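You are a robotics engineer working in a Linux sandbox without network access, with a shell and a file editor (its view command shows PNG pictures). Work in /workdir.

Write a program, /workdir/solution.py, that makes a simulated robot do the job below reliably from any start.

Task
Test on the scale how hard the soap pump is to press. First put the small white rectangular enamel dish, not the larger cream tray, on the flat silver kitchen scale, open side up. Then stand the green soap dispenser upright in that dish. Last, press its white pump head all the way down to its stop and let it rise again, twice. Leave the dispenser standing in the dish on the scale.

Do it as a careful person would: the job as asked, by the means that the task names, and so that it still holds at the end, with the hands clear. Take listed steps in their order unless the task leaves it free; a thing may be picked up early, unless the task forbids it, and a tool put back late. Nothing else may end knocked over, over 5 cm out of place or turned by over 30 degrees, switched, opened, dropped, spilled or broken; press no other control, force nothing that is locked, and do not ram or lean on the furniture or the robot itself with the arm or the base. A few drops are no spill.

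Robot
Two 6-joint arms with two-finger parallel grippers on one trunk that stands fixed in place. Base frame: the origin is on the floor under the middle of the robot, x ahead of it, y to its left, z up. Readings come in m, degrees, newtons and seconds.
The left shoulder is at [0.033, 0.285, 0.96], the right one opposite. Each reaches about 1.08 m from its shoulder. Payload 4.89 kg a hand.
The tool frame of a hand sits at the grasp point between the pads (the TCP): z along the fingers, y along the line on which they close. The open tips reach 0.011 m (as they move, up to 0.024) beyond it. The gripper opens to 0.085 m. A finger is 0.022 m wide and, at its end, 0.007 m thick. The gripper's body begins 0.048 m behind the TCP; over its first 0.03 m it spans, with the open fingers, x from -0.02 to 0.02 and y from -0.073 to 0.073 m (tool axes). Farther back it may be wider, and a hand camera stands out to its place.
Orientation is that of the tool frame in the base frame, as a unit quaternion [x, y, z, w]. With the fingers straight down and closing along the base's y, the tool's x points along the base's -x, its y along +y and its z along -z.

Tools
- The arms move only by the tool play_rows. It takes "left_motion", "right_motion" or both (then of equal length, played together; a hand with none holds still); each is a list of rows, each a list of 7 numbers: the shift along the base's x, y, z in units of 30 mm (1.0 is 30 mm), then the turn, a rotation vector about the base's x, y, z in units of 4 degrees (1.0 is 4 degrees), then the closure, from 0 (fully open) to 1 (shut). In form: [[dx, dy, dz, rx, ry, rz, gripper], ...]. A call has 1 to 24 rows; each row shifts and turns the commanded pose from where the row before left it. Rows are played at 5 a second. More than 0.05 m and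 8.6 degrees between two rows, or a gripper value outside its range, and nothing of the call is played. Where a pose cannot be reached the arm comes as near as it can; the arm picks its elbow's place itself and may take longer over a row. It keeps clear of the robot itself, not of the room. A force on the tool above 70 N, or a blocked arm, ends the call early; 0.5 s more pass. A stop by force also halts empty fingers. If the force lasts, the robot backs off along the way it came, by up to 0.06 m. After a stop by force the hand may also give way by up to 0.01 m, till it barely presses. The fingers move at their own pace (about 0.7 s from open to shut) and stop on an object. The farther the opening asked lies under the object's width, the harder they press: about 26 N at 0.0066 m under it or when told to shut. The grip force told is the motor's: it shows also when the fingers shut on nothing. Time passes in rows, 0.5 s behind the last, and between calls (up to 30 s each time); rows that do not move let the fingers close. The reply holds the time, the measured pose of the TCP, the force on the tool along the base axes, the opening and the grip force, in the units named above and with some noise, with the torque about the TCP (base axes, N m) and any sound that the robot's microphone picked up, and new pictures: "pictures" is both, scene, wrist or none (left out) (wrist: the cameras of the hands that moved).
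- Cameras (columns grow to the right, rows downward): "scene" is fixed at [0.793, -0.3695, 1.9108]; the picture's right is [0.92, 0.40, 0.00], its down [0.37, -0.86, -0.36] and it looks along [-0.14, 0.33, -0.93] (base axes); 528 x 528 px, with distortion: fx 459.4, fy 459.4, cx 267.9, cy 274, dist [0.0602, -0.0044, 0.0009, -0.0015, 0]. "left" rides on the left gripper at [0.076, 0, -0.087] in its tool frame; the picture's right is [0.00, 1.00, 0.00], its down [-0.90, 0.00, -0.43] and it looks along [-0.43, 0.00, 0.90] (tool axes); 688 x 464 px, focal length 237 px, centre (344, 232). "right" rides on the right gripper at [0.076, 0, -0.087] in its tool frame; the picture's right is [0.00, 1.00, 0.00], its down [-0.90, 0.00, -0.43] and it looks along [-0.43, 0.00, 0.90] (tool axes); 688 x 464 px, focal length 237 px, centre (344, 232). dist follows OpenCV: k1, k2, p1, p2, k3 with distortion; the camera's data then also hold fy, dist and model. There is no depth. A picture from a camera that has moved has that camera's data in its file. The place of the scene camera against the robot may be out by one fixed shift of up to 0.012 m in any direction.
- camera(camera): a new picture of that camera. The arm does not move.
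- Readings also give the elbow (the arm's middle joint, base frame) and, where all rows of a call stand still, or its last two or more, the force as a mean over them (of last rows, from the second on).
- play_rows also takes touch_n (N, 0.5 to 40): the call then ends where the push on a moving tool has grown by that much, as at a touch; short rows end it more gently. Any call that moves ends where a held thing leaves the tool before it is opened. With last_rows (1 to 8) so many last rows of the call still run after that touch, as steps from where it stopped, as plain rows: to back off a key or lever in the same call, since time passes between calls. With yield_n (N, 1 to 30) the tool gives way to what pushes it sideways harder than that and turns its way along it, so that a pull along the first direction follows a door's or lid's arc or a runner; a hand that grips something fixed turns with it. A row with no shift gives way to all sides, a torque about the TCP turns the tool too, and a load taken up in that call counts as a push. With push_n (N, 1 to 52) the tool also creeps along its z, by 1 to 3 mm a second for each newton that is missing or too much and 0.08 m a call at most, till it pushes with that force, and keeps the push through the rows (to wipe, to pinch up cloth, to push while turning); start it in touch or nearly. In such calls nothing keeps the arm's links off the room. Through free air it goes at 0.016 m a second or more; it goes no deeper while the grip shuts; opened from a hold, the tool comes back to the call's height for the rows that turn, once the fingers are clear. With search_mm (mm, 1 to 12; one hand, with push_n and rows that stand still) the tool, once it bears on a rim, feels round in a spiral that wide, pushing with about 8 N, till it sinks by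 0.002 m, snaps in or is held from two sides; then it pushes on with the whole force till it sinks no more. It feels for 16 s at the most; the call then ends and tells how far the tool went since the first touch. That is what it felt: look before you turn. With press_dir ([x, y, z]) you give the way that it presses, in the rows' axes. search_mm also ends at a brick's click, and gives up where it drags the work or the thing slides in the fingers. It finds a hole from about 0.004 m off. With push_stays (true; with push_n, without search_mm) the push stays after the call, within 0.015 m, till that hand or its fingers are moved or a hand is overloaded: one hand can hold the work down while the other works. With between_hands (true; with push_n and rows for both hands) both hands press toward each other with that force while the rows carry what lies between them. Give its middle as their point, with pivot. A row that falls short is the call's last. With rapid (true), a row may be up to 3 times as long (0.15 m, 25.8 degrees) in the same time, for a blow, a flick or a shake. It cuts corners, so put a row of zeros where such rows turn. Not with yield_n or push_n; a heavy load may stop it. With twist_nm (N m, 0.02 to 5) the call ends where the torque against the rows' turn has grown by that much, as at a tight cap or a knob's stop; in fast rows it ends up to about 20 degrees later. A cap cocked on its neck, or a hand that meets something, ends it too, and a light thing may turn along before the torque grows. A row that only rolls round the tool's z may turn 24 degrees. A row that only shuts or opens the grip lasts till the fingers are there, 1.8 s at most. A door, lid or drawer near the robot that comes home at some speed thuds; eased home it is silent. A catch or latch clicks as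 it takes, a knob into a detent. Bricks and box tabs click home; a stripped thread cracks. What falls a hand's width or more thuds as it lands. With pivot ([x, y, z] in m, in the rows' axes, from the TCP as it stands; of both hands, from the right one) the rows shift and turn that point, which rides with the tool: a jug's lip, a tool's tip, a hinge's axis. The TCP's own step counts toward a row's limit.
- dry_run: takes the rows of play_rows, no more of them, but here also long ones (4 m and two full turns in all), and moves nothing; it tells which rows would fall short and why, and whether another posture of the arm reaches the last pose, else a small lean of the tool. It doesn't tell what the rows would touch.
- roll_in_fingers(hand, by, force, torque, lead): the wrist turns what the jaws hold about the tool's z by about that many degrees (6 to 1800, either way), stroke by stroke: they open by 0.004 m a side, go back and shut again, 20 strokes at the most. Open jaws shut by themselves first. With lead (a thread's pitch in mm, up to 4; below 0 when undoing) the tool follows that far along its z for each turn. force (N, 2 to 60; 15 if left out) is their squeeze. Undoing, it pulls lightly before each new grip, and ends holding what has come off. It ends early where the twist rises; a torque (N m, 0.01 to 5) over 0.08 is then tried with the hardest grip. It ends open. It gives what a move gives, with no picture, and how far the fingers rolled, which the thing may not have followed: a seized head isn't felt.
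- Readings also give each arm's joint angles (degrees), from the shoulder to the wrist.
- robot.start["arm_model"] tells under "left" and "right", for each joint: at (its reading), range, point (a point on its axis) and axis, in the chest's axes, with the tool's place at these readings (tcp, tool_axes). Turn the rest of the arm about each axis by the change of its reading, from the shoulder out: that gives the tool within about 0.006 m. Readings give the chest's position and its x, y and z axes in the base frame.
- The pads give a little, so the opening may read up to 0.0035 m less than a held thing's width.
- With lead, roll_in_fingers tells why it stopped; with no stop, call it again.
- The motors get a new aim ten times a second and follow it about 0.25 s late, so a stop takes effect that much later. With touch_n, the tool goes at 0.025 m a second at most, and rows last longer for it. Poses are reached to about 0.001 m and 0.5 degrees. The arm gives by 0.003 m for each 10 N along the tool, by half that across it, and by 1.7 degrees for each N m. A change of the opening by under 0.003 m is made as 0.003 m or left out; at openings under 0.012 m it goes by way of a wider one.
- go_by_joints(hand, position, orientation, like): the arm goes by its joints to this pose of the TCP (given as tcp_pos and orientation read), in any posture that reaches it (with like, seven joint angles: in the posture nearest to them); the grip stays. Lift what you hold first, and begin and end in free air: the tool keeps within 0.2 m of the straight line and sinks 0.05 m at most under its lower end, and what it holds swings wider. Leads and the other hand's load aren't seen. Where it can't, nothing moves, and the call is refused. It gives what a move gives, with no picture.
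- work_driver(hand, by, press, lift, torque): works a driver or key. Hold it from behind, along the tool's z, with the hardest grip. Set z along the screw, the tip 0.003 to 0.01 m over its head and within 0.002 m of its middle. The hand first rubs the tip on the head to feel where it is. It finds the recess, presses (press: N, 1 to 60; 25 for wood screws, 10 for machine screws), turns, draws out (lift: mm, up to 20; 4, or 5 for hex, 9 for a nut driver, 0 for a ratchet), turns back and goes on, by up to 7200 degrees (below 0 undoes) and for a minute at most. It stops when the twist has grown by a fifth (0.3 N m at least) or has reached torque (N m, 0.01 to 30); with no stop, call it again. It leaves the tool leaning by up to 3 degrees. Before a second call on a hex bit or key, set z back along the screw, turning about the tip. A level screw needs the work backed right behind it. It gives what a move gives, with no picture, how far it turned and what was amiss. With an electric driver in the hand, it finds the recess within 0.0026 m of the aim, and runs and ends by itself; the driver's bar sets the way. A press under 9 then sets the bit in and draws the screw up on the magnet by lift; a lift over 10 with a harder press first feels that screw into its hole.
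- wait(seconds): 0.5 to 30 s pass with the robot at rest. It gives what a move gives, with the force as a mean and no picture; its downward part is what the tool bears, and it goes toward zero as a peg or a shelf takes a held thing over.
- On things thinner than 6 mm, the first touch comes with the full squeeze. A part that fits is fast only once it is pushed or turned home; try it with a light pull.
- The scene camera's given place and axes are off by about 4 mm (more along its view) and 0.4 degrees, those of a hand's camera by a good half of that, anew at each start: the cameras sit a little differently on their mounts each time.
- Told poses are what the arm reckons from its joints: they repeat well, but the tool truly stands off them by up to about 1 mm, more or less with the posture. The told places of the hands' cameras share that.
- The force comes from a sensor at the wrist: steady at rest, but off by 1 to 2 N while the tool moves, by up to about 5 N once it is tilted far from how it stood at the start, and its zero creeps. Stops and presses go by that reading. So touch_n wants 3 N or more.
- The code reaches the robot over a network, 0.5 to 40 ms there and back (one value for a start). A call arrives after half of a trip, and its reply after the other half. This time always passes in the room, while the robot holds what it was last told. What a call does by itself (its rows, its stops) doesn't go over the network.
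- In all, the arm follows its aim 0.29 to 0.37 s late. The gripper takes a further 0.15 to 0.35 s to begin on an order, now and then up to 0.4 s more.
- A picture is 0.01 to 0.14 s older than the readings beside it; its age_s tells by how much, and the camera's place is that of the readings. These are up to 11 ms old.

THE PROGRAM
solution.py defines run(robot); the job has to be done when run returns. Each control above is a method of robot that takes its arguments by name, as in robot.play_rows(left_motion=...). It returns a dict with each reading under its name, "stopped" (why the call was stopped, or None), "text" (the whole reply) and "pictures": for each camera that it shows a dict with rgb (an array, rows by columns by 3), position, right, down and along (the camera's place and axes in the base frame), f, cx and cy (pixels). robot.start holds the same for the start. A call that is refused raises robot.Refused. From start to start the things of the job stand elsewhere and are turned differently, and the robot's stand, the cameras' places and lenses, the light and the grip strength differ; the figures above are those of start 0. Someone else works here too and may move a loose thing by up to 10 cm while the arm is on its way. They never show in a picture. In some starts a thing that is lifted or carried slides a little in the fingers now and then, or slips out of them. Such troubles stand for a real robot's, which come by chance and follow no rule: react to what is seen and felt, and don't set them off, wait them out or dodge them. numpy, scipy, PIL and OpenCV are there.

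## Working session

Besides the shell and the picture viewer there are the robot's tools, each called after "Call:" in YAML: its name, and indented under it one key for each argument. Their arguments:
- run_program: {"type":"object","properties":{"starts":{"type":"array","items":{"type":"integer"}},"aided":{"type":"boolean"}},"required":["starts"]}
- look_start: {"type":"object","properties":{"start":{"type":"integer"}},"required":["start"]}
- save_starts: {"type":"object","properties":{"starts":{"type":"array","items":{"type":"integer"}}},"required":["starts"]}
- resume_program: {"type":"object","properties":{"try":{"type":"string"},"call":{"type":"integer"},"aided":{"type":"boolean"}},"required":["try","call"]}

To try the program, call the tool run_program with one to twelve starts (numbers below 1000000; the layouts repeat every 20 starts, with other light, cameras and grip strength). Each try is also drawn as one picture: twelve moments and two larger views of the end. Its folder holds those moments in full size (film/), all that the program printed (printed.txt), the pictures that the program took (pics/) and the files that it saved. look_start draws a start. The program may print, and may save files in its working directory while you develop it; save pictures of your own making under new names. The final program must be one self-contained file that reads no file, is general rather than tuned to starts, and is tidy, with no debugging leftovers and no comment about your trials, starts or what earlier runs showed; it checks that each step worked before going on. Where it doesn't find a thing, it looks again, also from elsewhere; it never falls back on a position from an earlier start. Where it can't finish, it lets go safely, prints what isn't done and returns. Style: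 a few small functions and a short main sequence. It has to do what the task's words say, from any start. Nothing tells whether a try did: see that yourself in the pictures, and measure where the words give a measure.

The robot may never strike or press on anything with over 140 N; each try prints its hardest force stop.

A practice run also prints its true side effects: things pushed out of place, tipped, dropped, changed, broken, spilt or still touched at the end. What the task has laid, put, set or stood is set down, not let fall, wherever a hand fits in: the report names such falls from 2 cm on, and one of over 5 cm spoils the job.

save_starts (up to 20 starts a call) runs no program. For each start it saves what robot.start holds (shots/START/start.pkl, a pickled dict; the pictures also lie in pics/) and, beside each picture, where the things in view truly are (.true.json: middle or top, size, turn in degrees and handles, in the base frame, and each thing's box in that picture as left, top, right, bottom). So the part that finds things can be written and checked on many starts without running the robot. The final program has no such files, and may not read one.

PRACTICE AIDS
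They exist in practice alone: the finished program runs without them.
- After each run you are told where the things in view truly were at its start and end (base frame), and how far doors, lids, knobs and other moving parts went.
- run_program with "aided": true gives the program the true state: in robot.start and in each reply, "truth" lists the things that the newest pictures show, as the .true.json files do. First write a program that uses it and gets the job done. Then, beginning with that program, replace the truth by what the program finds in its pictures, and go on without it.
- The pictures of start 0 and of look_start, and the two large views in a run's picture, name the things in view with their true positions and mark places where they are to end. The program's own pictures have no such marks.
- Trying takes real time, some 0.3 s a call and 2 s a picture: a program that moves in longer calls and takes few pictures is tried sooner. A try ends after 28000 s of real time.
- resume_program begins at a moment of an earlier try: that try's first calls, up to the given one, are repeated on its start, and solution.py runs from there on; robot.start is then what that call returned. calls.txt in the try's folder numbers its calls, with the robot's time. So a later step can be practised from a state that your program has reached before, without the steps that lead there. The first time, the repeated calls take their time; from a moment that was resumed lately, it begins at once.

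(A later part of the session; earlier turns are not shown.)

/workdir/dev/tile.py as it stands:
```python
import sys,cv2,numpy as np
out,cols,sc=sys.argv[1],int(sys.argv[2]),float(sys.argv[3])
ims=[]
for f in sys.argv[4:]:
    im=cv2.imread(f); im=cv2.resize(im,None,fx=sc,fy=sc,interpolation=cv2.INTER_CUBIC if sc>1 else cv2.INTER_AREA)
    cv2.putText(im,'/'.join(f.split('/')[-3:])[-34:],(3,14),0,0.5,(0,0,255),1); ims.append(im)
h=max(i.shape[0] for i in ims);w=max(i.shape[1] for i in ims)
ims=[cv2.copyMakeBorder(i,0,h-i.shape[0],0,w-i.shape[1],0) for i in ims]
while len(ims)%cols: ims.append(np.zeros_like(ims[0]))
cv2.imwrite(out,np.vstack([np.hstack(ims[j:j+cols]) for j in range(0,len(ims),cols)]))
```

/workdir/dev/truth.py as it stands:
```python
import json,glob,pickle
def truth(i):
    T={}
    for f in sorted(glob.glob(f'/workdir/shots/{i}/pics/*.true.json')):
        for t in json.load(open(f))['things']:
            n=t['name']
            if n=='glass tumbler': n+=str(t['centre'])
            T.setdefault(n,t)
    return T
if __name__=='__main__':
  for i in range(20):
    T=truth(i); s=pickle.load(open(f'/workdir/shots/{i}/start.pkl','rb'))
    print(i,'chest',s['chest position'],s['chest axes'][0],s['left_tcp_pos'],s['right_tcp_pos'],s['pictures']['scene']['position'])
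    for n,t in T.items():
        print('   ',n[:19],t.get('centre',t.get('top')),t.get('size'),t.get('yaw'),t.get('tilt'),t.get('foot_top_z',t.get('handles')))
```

View /workdir/start0/pics/000_scene.png

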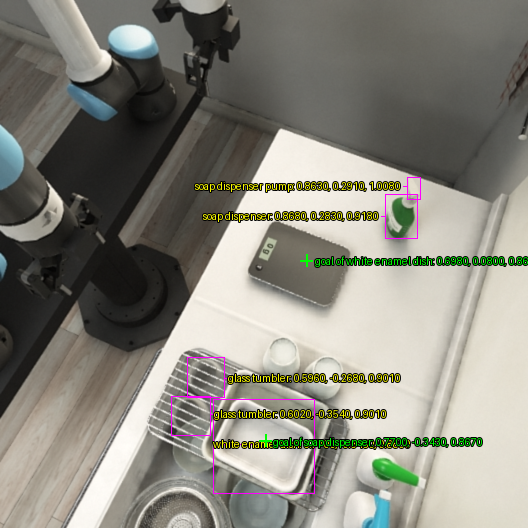

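```bash
cd /workdir; ls runs/006_start4 | head -40; cat runs/006_start4/log.txt; cat runs/006_start4/calls.txt | cut -c1-200; python3 dev/truth.py | grep -i "dispenser  \|dispenser \[\|pan\|enamel" | cut -c1-110
```

```text
calls.txt
film
film.png
log.txt
pics
printed.txt
rec_000_left.pkl
rec_000_right.pkl
rec_000_scene.pkl
rec_003_right.pkl
rec_004_right.pkl
rec_005_right.pkl
rec_008_right.pkl
rec_009_right.pkl
rec_010_right.pkl
rec_014_right.pkl
rec_015_scene.pkl
rec_016_left.pkl
rec_017_left.pkl
rec_020_left.pkl
rec_021_left.pkl
rec_024_left.pkl
rec_035_left.pkl
rec_035_scene.pkl
solution.py
{'stopped': None, 'text': 'right hand would fall short: row 2, 3 (row 2: joint 3 at its end (1 is at the shoulder); short by 0.226 m and 0.0 degrees; another posture of the arm reaches the last pose)', 'right hand would fall short': 'row 2, 3 (row 2: joint 3 at its end (1 is at the shoulder); short by 0.226 m and 0.0 degrees; another posture of the arm reaches the last pose)', 'truth': [{'name': 'white enamel dish', 'centre': [0.77, -0.343, 0.883], 'size': [0.121, 0.179, 0.046], 'yaw': -91.0, 'tilt': 0, 'foot_top_z': [0.86, 0.906]}, {'name': 'kitchen scale pan', 'top': [0.698, 0.08, 0.868], 'size': [0.146, 0.14], 'yaw': -90.0}, {'name': 'soap dispenser', 'centre': [0.794, 0.23, 0.918], 'size': [0.078, 0.05, 0.137], 'yaw': -114.0, 'tilt': 0, 'foot_top_z': [0.85, 0.987]}, {'name': 'soap dispenser pump', 'centre': [0.798, 0.239, 1.008], 'handles': [[0.794, 0.23, 1.015]], 'moves': 'slides', 'axis': [0.0, 0.0, -1.0], 'now': -0.0, 'shut_open': [0.0, 0.013]}, {'name': 'glass tumbler', 'centre': [0.596, -0.268, 0.901], 'size': [0.078, 0.078, 0.088], 'yaw': -90.0, 'tilt': 180, 'foot_top_z': [0.857, 0.945]}, {'name': 'glass tumbler', 'centre': [0.603, -0.354, 0.901], 'size': [0.078, 0.078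, 0.088], 'yaw': -90.0, 'tilt': 180, 'foot_top_z': [0.857, 0.945]}, {'name': 'tall white cup', 'centre': [0.736, -0.165, 0.909], 'size': [0.086, 0.084, 0.118], 'yaw': -90.0, 'tilt': 180, 'foot_top_z': [0.85, 0.968]}, {'name': 'kitchen scale tare button', 'centre': [0.594, 0.025, 0.869], 'handles': [[0.594, 0.025, 0.871]], 'moves': 'slides', 'axis': [0.0, 0.0, -1.0], 'now': -0.0, 'shut_open': [0.0, 0.002]}], 'pictures': {}}
{'stopped': None, 'text': 'every row is in reach', 'every row is in reach': '', 'truth': [{'name': 'white enamel dish', 'centre': [0.77, -0.343, 0.883], 'size': [0.121, 0.179, 0.046], 'yaw': -91.0, 'tilt': 0, 'foot_top_z': [0.86, 0.906]}, {'name': 'kitchen scale pan', 'top': [0.698, 0.08, 0.868], 'size': [0.146, 0.14], 'yaw': -90.0}, {'name': 'soap dispenser', 'centre': [0.794, 0.23, 0.918], 'size': [0.078, 0.05, 0.137], 'yaw': -114.0, 'tilt': 0, 'foot_top_z': [0.85, 0.987]}, {'name': 'soap dispenser pump', 'centre': [0.798, 0.239, 1.008], 'handles': [[0.794, 0.23, 1.015]], 'moves': 'slides', 'axis': [0.0, 0.0, -1.0], 'now': -0.0, 'shut_open': [0.0, 0.013]}, {'name': 'glass tumbler', 'centre': [0.596, -0.268, 0.901], 'size': [0.078, 0.078, 0.088], 'yaw': -90.0, 'tilt': 180, 'foot_top_z': [0.857, 0.945]}, {'name': 'glass tumbler', 'centre': [0.603, -0.354, 0.901], 'size': [0.078, 0.078, 0.088], 'yaw': -90.0, 'tilt': 180, 'foot_top_z': [0.857, 0.945]}, {'name': 'tall white cup', 'centre': [0.736, -0.165, 0.909], 'size': [0.086, 0.084, 0.118], 'yaw': -90.0, 'tilt': 180, 'foot_top_z': [0.85, 0.968]}, {'name': 'kitchen scale tare button', 'centre': [0.594, 0.025, 0.869], 'handles': [[0.594, 0.025, 0.871]], 'moves': 'slides', 'axis': [0.0, 0.0, -1.0], 'now': -0.0, 'shut_open': [0.0, 0.002]}], 'pictures': {}}
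look 3.1 [0.6781, 0.0496, 1.1197] F [-0.1, 0.8, 0.4] gap 0.0851 0.0 |  pan [0.698, 0.08, 0.868] y-90.0 tNone
look 6.3 [0.7701, -0.3137, 1.04] F [0.2, 0.9, -0.2] gap 0.0851 0.0 | dish [0.77, -0.343, 0.883] y-91.0 t0
above 8.1 [0.7514, -0.2787, 0.948] F [1.3, 0.1, 0.5] gap 0.0336 0.0 | dish [0.77, -0.343, 0.883] y-91.0 t0
down 11.7 [0.771, -0.289, 0.8917] F [1.3, 0.3, 0.6] gap 0.0336 0.1
shut 13.9 [0.7707, -0.2891, 0.8924] F [1.6, 1.1, 0.9] gap 0.0032 37.0
lift 16.9 [0.7698, -0.2889, 1.0315] F [1.3, 0.4, -3.3] gap 0.0032 36.2 | dish [0.769, -0.345, 1.022] y-91.0 t1
mid 20.9 [0.6985, 0.0153, 1.0315] F [1.5, 0.3, -2.7] gap 0.0032 36.7 | dish [0.697, -0.04, 1.022] y-91.0 t1
over 23.4 [0.6985, 0.1354, 0.9514] F [1.1, 0.3, -2.9] gap 0.0032 36.5 | dish [0.697, 0.08, 0.942] y-91.0 t1 |  pan [0.698, 0.08, 0.868] y-90.0 tNone
  stopped stopped in row 16 (right hand): the force on the tool changed by as much as was asked; the commanded
touch 27.1 [0.6984, 0.1347, 0.9002] F [0.5, 0.3, -1.6] gap 0.0032 36.7
placed 33.3 [0.6781, 0.0502, 1.0602] F [0.8, 0.7, 0.4] gap 0.0851 0.0 | dish [0.698, 0.079, 0.891] y-91.0 t0
away 36.8 [0.4499, -0.2501, 1.1999] F [0.2, 0.0, 0.1] gap 0.0851 0.0 | dish [0.698, 0.079, 0.891] y-91.0 t0 | nser [0.794, 0.23, 0.918] y-114.0 t0
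look 40.2 [0.7341, 0.2298, 1.1004] F [-0.1, 0.2, -0.2] gap 0.0851 0.0 | nser [0.794, 0.23, 0.918] y-114.0 t0
above 43.2 [0.7949, 0.2297, 1.0446] F [-0.3, 0.3, -0.2] gap 0.0851 0.0 | nser [0.794, 0.23, 0.918] y-114.0 t0
down 47.2 [0.7931, 0.2293, 0.9747] F [-0.1, 0.4, -0.5] gap 0.0591 0.0
shut 49.4 [0.7931, 0.2293, 0.9749] F [0.1, 0.4, 0.0] gap 0.0304 40.7
lift 52.2 [0.785, 0.2308, 1.0593] F [0.0, 0.3, -3.0] gap 0.0304 40.5 | nser [0.785, 0.231, 1.003] y-114.0 t0
over 55.2 [0.697, 0.0783, 1.0605] F [0.1, 0.5, -2.6] gap 0.0304 40.8 | nser [0.697, 0.079, 1.004] y-179.0 t1
  stopped stopped in row 20 (left hand): the force on the tool changed by as much as was asked; the commanded 
touch 59.8 [0.6981, 0.0784, 0.9965] F [0.0, -0.2, -2.1] gap 0.0304 40.5
placed 64.0 [0.6971, 0.0791, 1.0751] F [-0.4, 0.1, -0.2] gap 0.0688 0.0 | nser [0.698, 0.079, 0.94] y-179.0 t0 | dish [0.698, 0.079, 0.891] y-91.0 t0
ready 68.0 [0.6979, 0.0793, 1.068] F [-0.2, 0.1, -0.1] gap 0.0 33.1
  stopped stopped in row 10 (left hand): the force on the tool changed by as much as was asked; the commanded 
touch 70.4 [0.6983, 0.0791, 1.0575] F [0.0, 0.0, 2.4] gap 0.0 30.7
push 72.6 [0.6982, 0.0791, 1.0462] F [-1.2, 1.1, 19.5] gap 0.0 30.2
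push 74.8 [0.6983, 0.079, 1.0461] F [-1.5, 1.4, 25.4] gap 0.0 30.9
up 77.2 [0.6982, 0.0792, 1.0563] F [0.9, 0.0, 3.6] gap 0.0 30.8
  stopped stopped in row 5 (left hand): the force on the tool changed by as much as was asked; the commanded p
touch 78.8 [0.6978, 0.0793, 1.0556] F [1.1, -0.1, 4.7] gap 0.0 31.0
push 81.0 [0.6976, 0.0786, 1.0462] F [1.0, 1.3, 20.2] gap 0.0 30.6
push 83.2 [0.698, 0.0786, 1.0461] F [-1.1, 1.2, 25.6] gap 0.0 31.1
up 85.6 [0.698, 0.0794, 1.0562] F [0.7, -0.4, 3.7] gap 0.0 31.2
end 87.6 [0.6172, 0.0791, 1.1485] F [0.1, 0.4, -0.6] gap 0.0849 0.2 | nser [0.698, 0.079, 0.94] y-179.0 t0 | dish [0.698, 0.079, 0.891] y-91.0 t0
1 0.1 s dry_run
2 0.1 s dry_run
3 3.1 s play_rows
4 6.3 s play_rows
5 8.1 s play_rows
6 11.7 s play_rows
7 13.9 s play_rows
8 16.9 s play_rows
9 20.9 s play_rows
10 23.4 s play_rows
11 27.1 s play_rows
12 29.3 s play_rows
13 31.3 s play_rows
14 33.3 s play_rows
15 36.8 s play_rows
16 40.2 s play_rows
17 43.2 s play_rows
18 47.2 s play_rows
19 49.4 s play_rows
20 52.2 s play_rows
21 55.2 s play_rows
22 59.8 s play_rows
23 62.0 s play_rows
24 64.0 s play_rows
25 66.4 s play_rows
26 68.0 s play_rows
27 70.4 s play_rows
28 72.6 s play_rows
29 74.8 s play_rows
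30 77.2 s play_rows
31 78.8 s play_rows
32 81.0 s play_rows
33 83.2 s play_rows
34 85.6 s play_rows
35 87.6 s play_rows
    white enamel dish [0.77, -0.343, 0.883] [0.121, 0.179, 0.046] -91.0 0 [0.86, 0.906]
    kitchen scale pan [0.698, 0.08, 0.868] [0.146, 0.14] -90.0 None None
    soap dispenser [0.868, 0.283, 0.918] [0.078, 0.05, 0.137] -57.0 0 [0.85, 0.987]
    white enamel dish [0.77, -0.293, 0.883] [0.121, 0.179, 0.046] -91.0 0 [0.86, 0.906]
    kitchen scale pan [0.698, 0.13, 0.868] [0.146, 0.14] -90.0 None None
    soap dispenser [0.762, 0.279, 0.918] [0.078, 0.05, 0.137] 136.0 0 [0.85, 0.987]
    white enamel dish [0.77, -0.293, 0.883] [0.121, 0.179, 0.046] -91.0 0 [0.86, 0.906]
    kitchen scale pan [0.698, 0.13, 0.868] [0.146, 0.14] -90.0 None None
    soap dispenser [0.617, 0.364, 0.918] [0.078, 0.05, 0.137] 56.0 0 [0.85, 0.987]
    white enamel dish [0.72, -0.293, 0.883] [0.121, 0.179, 0.046] -91.0 0 [0.86, 0.906]
    kitchen scale pan [0.648, 0.13, 0.868] [0.146, 0.14] -90.0 None None
    soap dispenser [0.688, 0.396, 0.918] [0.078, 0.05, 0.137] -57.0 0 [0.85, 0.987]
    white enamel dish [0.77, -0.343, 0.883] [0.121, 0.179, 0.046] -91.0 0 [0.86, 0.906]
    kitchen scale pan [0.698, 0.08, 0.868] [0.146, 0.14] -90.0 None None
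    soap dispenser [0.794, 0.23, 0.918] [0.078, 0.05, 0.137] -114.0 0 [0.85, 0.987]
    white enamel dish [0.77, -0.393, 0.883] [0.121, 0.179, 0.046] -91.0 0 [0.86, 0.906]
    kitchen scale pan [0.698, 0.03, 0.868] [0.146, 0.14] -90.0 None None
    soap dispenser [0.703, 0.289, 0.918] [0.078, 0.05, 0.137] 67.0 0 [0.85, 0.987]
    white enamel dish [0.77, -0.343, 0.883] [0.121, 0.179, 0.046] -91.0 0 [0.86, 0.906]
    kitchen scale pan [0.698, 0.08, 0.868] [0.146, 0.14] -90.0 None None
    soap dispenser [0.584, 0.326, 0.918] [0.078, 0.05, 0.137] -56.0 0 [0.85, 0.987]
    white enamel dish [0.82, -0.293, 0.883] [0.121, 0.179, 0.046] -91.0 0 [0.86, 0.906]
    kitchen scale pan [0.748, 0.13, 0.868] [0.146, 0.14] -90.0 None None
    soap dispenser [0.891, 0.337, 0.918] [0.078, 0.05, 0.137] -72.0 0 [0.85, 0.987]
    white enamel dish [0.72, -0.393, 0.883] [0.121, 0.179, 0.046] -91.0 0 [0.86, 0.906]
    kitchen scale pan [0.648, 0.03, 0.868] [0.146, 0.14] -90.0 None None
    soap dispenser [0.842, 0.21, 0.918] [0.078, 0.05, 0.137] -122.0 0 [0.85, 0.987]
    white enamel dish [0.77, -0.343, 0.883] [0.121, 0.179, 0.046] -91.0 0 [0.86, 0.906]
    kitchen scale pan [0.698, 0.08, 0.868] [0.146, 0.14] -90.0 None None
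    soap dispenser [0.77, 0.28, 0.918] [0.078, 0.05, 0.137] -158.0 0 [0.85, 0.987]
    cream enamel tray [0.767, -0.318, 0.877] [0.19, 0.221, 0.04] -89.0 0 [0.857, 0.897]
    white enamel dish [0.77, -0.293, 0.883] [0.121, 0.179, 0.046] -91.0 0 [0.86, 0.906]
    kitchen scale pan [0.698, 0.13, 0.868] [0.146, 0.14] -90.0 None None
    soap dispenser [0.857, 0.246, 0.918] [0.078, 0.05, 0.137] 36.0 0 [0.85, 0.987]
    white enamel dish [0.82, -0.393, 0.883] [0.121, 0.179, 0.046] -91.0 0 [0.86, 0.906]
    kitchen scale pan [0.748, 0.03, 0.868] [0.146, 0.14] -90.0 None None
    soap dispenser [0.715, 0.342, 0.918] [0.078, 0.05, 0.137] 57.0 0 [0.85, 0.987]
    white enamel dish [0.77, -0.343, 0.883] [0.121, 0.179, 0.046] -91.0 0 [0.86, 0.906]
    kitchen scale pan [0.698, 0.08, 0.868] [0.146, 0.14] -90.0 None None
    soap dispenser [0.767, 0.403, 0.918] [0.078, 0.05, 0.137] -71.0 0 [0.85, 0.987]
    white enamel dish [0.72, -0.343, 0.883] [0.121, 0.179, 0.046] -91.0 0 [0.86, 0.906]
    kitchen scale pan [0.648, 0.08, 0.868] [0.146, 0.14] -90.0 None None
    soap dispenser [0.496, 0.352, 0.918] [0.078, 0.05, 0.137] 129.0 0 [0.85, 0.987]
    white enamel dish [0.77, -0.393, 0.883] [0.121, 0.179, 0.046] -91.0 0 [0.86, 0.906]
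    kitchen scale pan [0.698, 0.03, 0.868] [0.146, 0.14] -90.0 None None
    soap dispenser [0.538, 0.291, 0.918] [0.078, 0.05, 0.137] -39.0 0 [0.85, 0.987]
    cream enamel tray [0.767, -0.368, 0.877] [0.19, 0.221, 0.04] -89.0 0 [0.857, 0.897]
    white enamel dish [0.72, -0.343, 0.883] [0.121, 0.179, 0.046] -91.0 0 [0.86, 0.906]
    kitchen scale pan [0.648, 0.08, 0.868] [0.146, 0.14] -90.0 None None
    soap dispenser [0.487, 0.359, 0.918] [0.078, 0.05, 0.137] 54.0 0 [0.85, 0.987]
    white enamel dish [0.82, -0.293, 0.883] [0.121, 0.179, 0.046] -91.0 0 [0.86, 0.906]
    kitchen scale pan [0.748, 0.13, 0.868] [0.146, 0.14] -90.0 None None
    soap dispenser [0.738, 0.354, 0.918] [0.078, 0.05, 0.137] -25.0 0 [0.85, 0.987]
    white enamel dish [0.82, -0.393, 0.883] [0.121, 0.179, 0.046] -91.0 0 [0.86, 0.906]
    kitchen scale pan [0.748, 0.03, 0.868] [0.146, 0.14] -90.0 None None
    soap dispenser [0.758, 0.203, 0.918] [0.078, 0.05, 0.137] 24.0 0 [0.85, 0.987]
    white enamel dish [0.72, -0.343, 0.883] [0.121, 0.179, 0.046] -91.0 0 [0.86, 0.906]
    kitchen scale pan [0.648, 0.08, 0.868] [0.146, 0.14] -90.0 None None
    soap dispenser [0.783, 0.385, 0.918] [0.078, 0.05, 0.137] 6.0 0 [0.85, 0.987]
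    white enamel dish [0.77, -0.343, 0.883] [0.121, 0.179, 0.046] -91.0 0 [0.86, 0.906]
    kitchen scale pan [0.698, 0.08, 0.868] [0.146, 0.14] -90.0 None None
    soap dispenser [0.615, 0.314, 0.918] [0.078, 0.05, 0.137] -133.0 0 [0.85, 0.987]
```

```bash
cd /workdir; sed -n '/^def run/,$p' runs/006_start4/solution.py; cat dev/kin.py; python3 dev/tile.py /tmp/a.png 3 0.7 $(python3 - <<'E'
import glob
fs=sorted(glob.glob('/workdir/runs/006_start4/pics/*.png'))
print(' '.join(fs[:12]))
E
); ls runs/006_start4/pics
```

```text
def run(robot):
    robot=Rec(robot)
    L=Hand(robot,'left');R=Hand(robot,'right')
    DI='white enamel dish';SO='soap dispenser';SC='kitchen scale pan'
    d=np.array(thing(robot.start,DI)['centre']);b=np.array(thing(robot.start,SO)['centre']);s=np.array(thing(robot.start,SC)['top'])
    r=robot.dry_run(right_motion=[[10,0,-5,0,0,0,0],[12,0,0,0,0,0,0],[-10,0,0,0,0,0,0]]);log({k:v for k,v in r.items()})
    r=robot.dry_run(right_motion=[[10,0,-5,0,0,0,0]]);log({k:v for k,v in r.items()})
    R.go([s[0]-0.02,s[1]-0.03,1.12],grip_rot(0,15),pictures='wrist');R.show('look',SC)
    R.go([d[0],d[1]+0.03,1.04],grip_rot(0,10),pictures='wrist');R.show('look',DI)
    d=np.array(thing(R.r,DI)['centre'])
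    g=np.array([d[0],d[1]+0.054,0.892])
    Q=grip_rot(-1,18,-10)
    R.go(g-0.06*Q.apply(UP),Q,grip=0.6,pictures='wrist');R.show('above',DI)
    R.go(g,Q,touch_n=6,speed=0.025);R.show('down')
    R.go(grip=1);R.show('shut')
    R.go(g+[0,0,0.14],speed=0.08,pictures='wrist');R.show('lift',DI)
    t=np.array([s[0],s[1]+0.055,g[2]+0.14])
    if R.gap>0.001: R.go(t-[0,0.12,0],speed=0.12,pictures='wrist');R.show('mid',DI)
    if R.gap>0.001: R.go(t-[0,0,0.08],speed=0.12,pictures='wrist');R.show('over',DI,SC)
    if R.gap<=0.001:
        R.go([0.5,-0.25,1.2],grip_rot(),pictures='both',grip=0);R.show('LOST',DI);return
    R.go(t-[0,0,0.14],speed=0.02,touch_n=4);R.show('touch')
    R.go(grip=0.6)
    R.go(R.pos-0.06*Q.apply(UP),speed=0.1)
    R.go([s[0]-0.02,s[1]-0.03,1.06],grip_rot(0,15),pictures='wrist',grip=0);R.show('placed',DI)
    d=np.array(thing(R.r,DI)['centre'])
    R.go([0.45,-0.25,1.2],grip_rot(),pictures='scene');R.show('away',DI,SO)
    L.go([b[0]-0.06,b[1],1.1],grip_rot(0,15),pictures='wrist');L.show('look',SO)
    b=np.array(thing(L.r,SO)['centre']);y=(thing(L.r,SO)['yaw']+90)%180-90
    L.go([b[0],b[1],1.045],grip_rot(y),pictures='wrist');L.show('above',SO)
    L.go([b[0],b[1],0.975],grip_rot(y),touch_n=6,speed=0.025,grip=0.3);L.show('down')
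    L.go(grip=1);L.show('shut')
    L.go([b[0]-0.01,b[1],1.06],speed=0.06,pictures='wrist');L.show('lift',SO)
    if L.gap>0.01: L.go([d[0],d[1],1.06],grip_rot(),speed=0.1,pictures='wrist');L.show('over',SO)
    if L.gap>0.01: L.go([d[0],d[1],0.98],speed=0.02,touch_n=4);L.show('touch')
    if L.gap<=0.01:
        L.go(L.pos+[-0.05,0,0.08],grip_rot(0,10),pictures='both',grip=0);L.show('LOST',SO,DI);return
    L.go(grip=0.2);L.go([d[0],d[1],1.075],speed=0.1,pictures='wrist');L.show('placed',SO,DI)
    b=np.array(thing(L.r,SO)['centre'])
    L.go(grip=1);L.go([b[0],b[1],1.068]);L.show('ready')
    for i in range(2):
        L.go([b[0],b[1],1.04],speed=0.01,touch_n=3);L.show('touch')
        for f in (20,26):
            L.play([[0,0,0,0,0,0,1]]*8,push_n=f);L.show('push')
        L.go([b[0],b[1],1.068],speed=0.02);L.show('up')
    L.go([b[0]-0.08,b[1],1.15],grip=0,pictures='both');L.show('end',SO,DI)
import pickle,numpy as np
from scipy.spatial.transform import Rotation as Rot
from scipy.optimize import least_squares
S=pickle.load(open('/workdir/shots/0/start.pkl','rb'))
DOWN=Rot.from_quat([0,1,0,0])
IDX=[0,1,3,4,5,6]
def fk(h,q,pts=False):
    m=S['arm_model'][h];R=np.eye(3);t=np.zeros(3);P=[]
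    for k,i in enumerate(IDX):
        a=np.array(m['axis'][i]);a/=np.linalg.norm(a);p=np.array(m['point'][i])
        P.append(R@p+t+[0,0,0.96])
        r=Rot.from_rotvec(a*(q[k]-m['at'][i]),degrees=True).as_matrix()
        t=t+R@(p-r@p);R=R@r
    out=R@np.array(m['tcp'])+t+[0,0,0.96],R@np.array(m['tool_axes']).T
    return (*out,P) if pts else out
def ik(h,p,Q,q0=None):
    m=S['arm_model'][h];lo,hi=np.array(m['range'])[IDX].T
    q0=np.array(m['at'])[IDX] if q0 is None else q0
    def f(q):
        a,R=fk(h,q);return np.r_[a-p,0.2*Rot.from_matrix(R@Q.as_matrix().T).as_rotvec()]
    r=least_squares(f,np.clip(q0,lo+.01,hi-.01),bounds=(lo,hi),max_nfev=60);return r.x,np.linalg.norm(r.fun)
def E(**k):
    Q=DOWN
    for a,v in k.items():Q=Rot.from_euler(a,v,degrees=True)*Q
    return Q
if __name__=='__main__':
    for name,Q,dy in [('vert',E(),0.055),('lean',E(x=-10),0.055),('lean+pitch15',E(y=-15,x=-10),0.055),('lean+pitch25',E(y=-25,x=-10),0.055),('lean180',E(x=-10,z=170),-0.055),('lean-180',E(x=-10,z=-170),-0.055)]:
      for z in (0.91,1.03):
        print(name,z,[(lambda r:(int(r[0][2]),round(r[1]*1000)))(ik('right',[x,y+dy,z],Q)) for x,y in [(0.648,0.13),(0.698,0.08),(0.698,0.13),(0.748,0.08),(0.748,0.13)]])
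    for name,Q in [('lean',E(x=-10)),('lean p',E(y=-20,x=-10))]:
      for z in (0.9,1.03):
        print('left',name,z,[(lambda r:(int(r[0][2]),round(r[1]*1000)))(ik('left',[x,y+.055,z],Q)) for x,y in [(0.72,-0.293),(0.77,-0.293),(0.82,-0.293),(0.77,-0.343),(0.82,-0.393)]])
    for p in (0,10,20,30):
      for z in (0.98,1.1):
        print('left',p,z,[(lambda r:(int(r[0][2]),round(r[1]*1000)))(ik('left',[x,y,z],E(y=-p))) for x,y in [(0.748,0.03),(0.89,0.2),(0.93,0.3),(0.96,0.3),(1.0,0.3)]])
000_left.json
000_left.png
000_right.json
000_right.png
000_scene.json
000_scene.png
003_right.json
003_right.png
004_right.json
004_right.png
006_right.json
006_right.png
010_right.json
010_right.png
012_right.json
012_right.png
013_right.json
013_right.png
019_right.json
019_right.png
020_scene.json
020_scene.png
021_left.json
021_left.png
022_left.json
022_left.png
027_left.json
027_left.png
028_left.json
028_left.png
033_left.json
033_left.png
047_left.json
047_left.png
047_scene.json
047_scene.png
```

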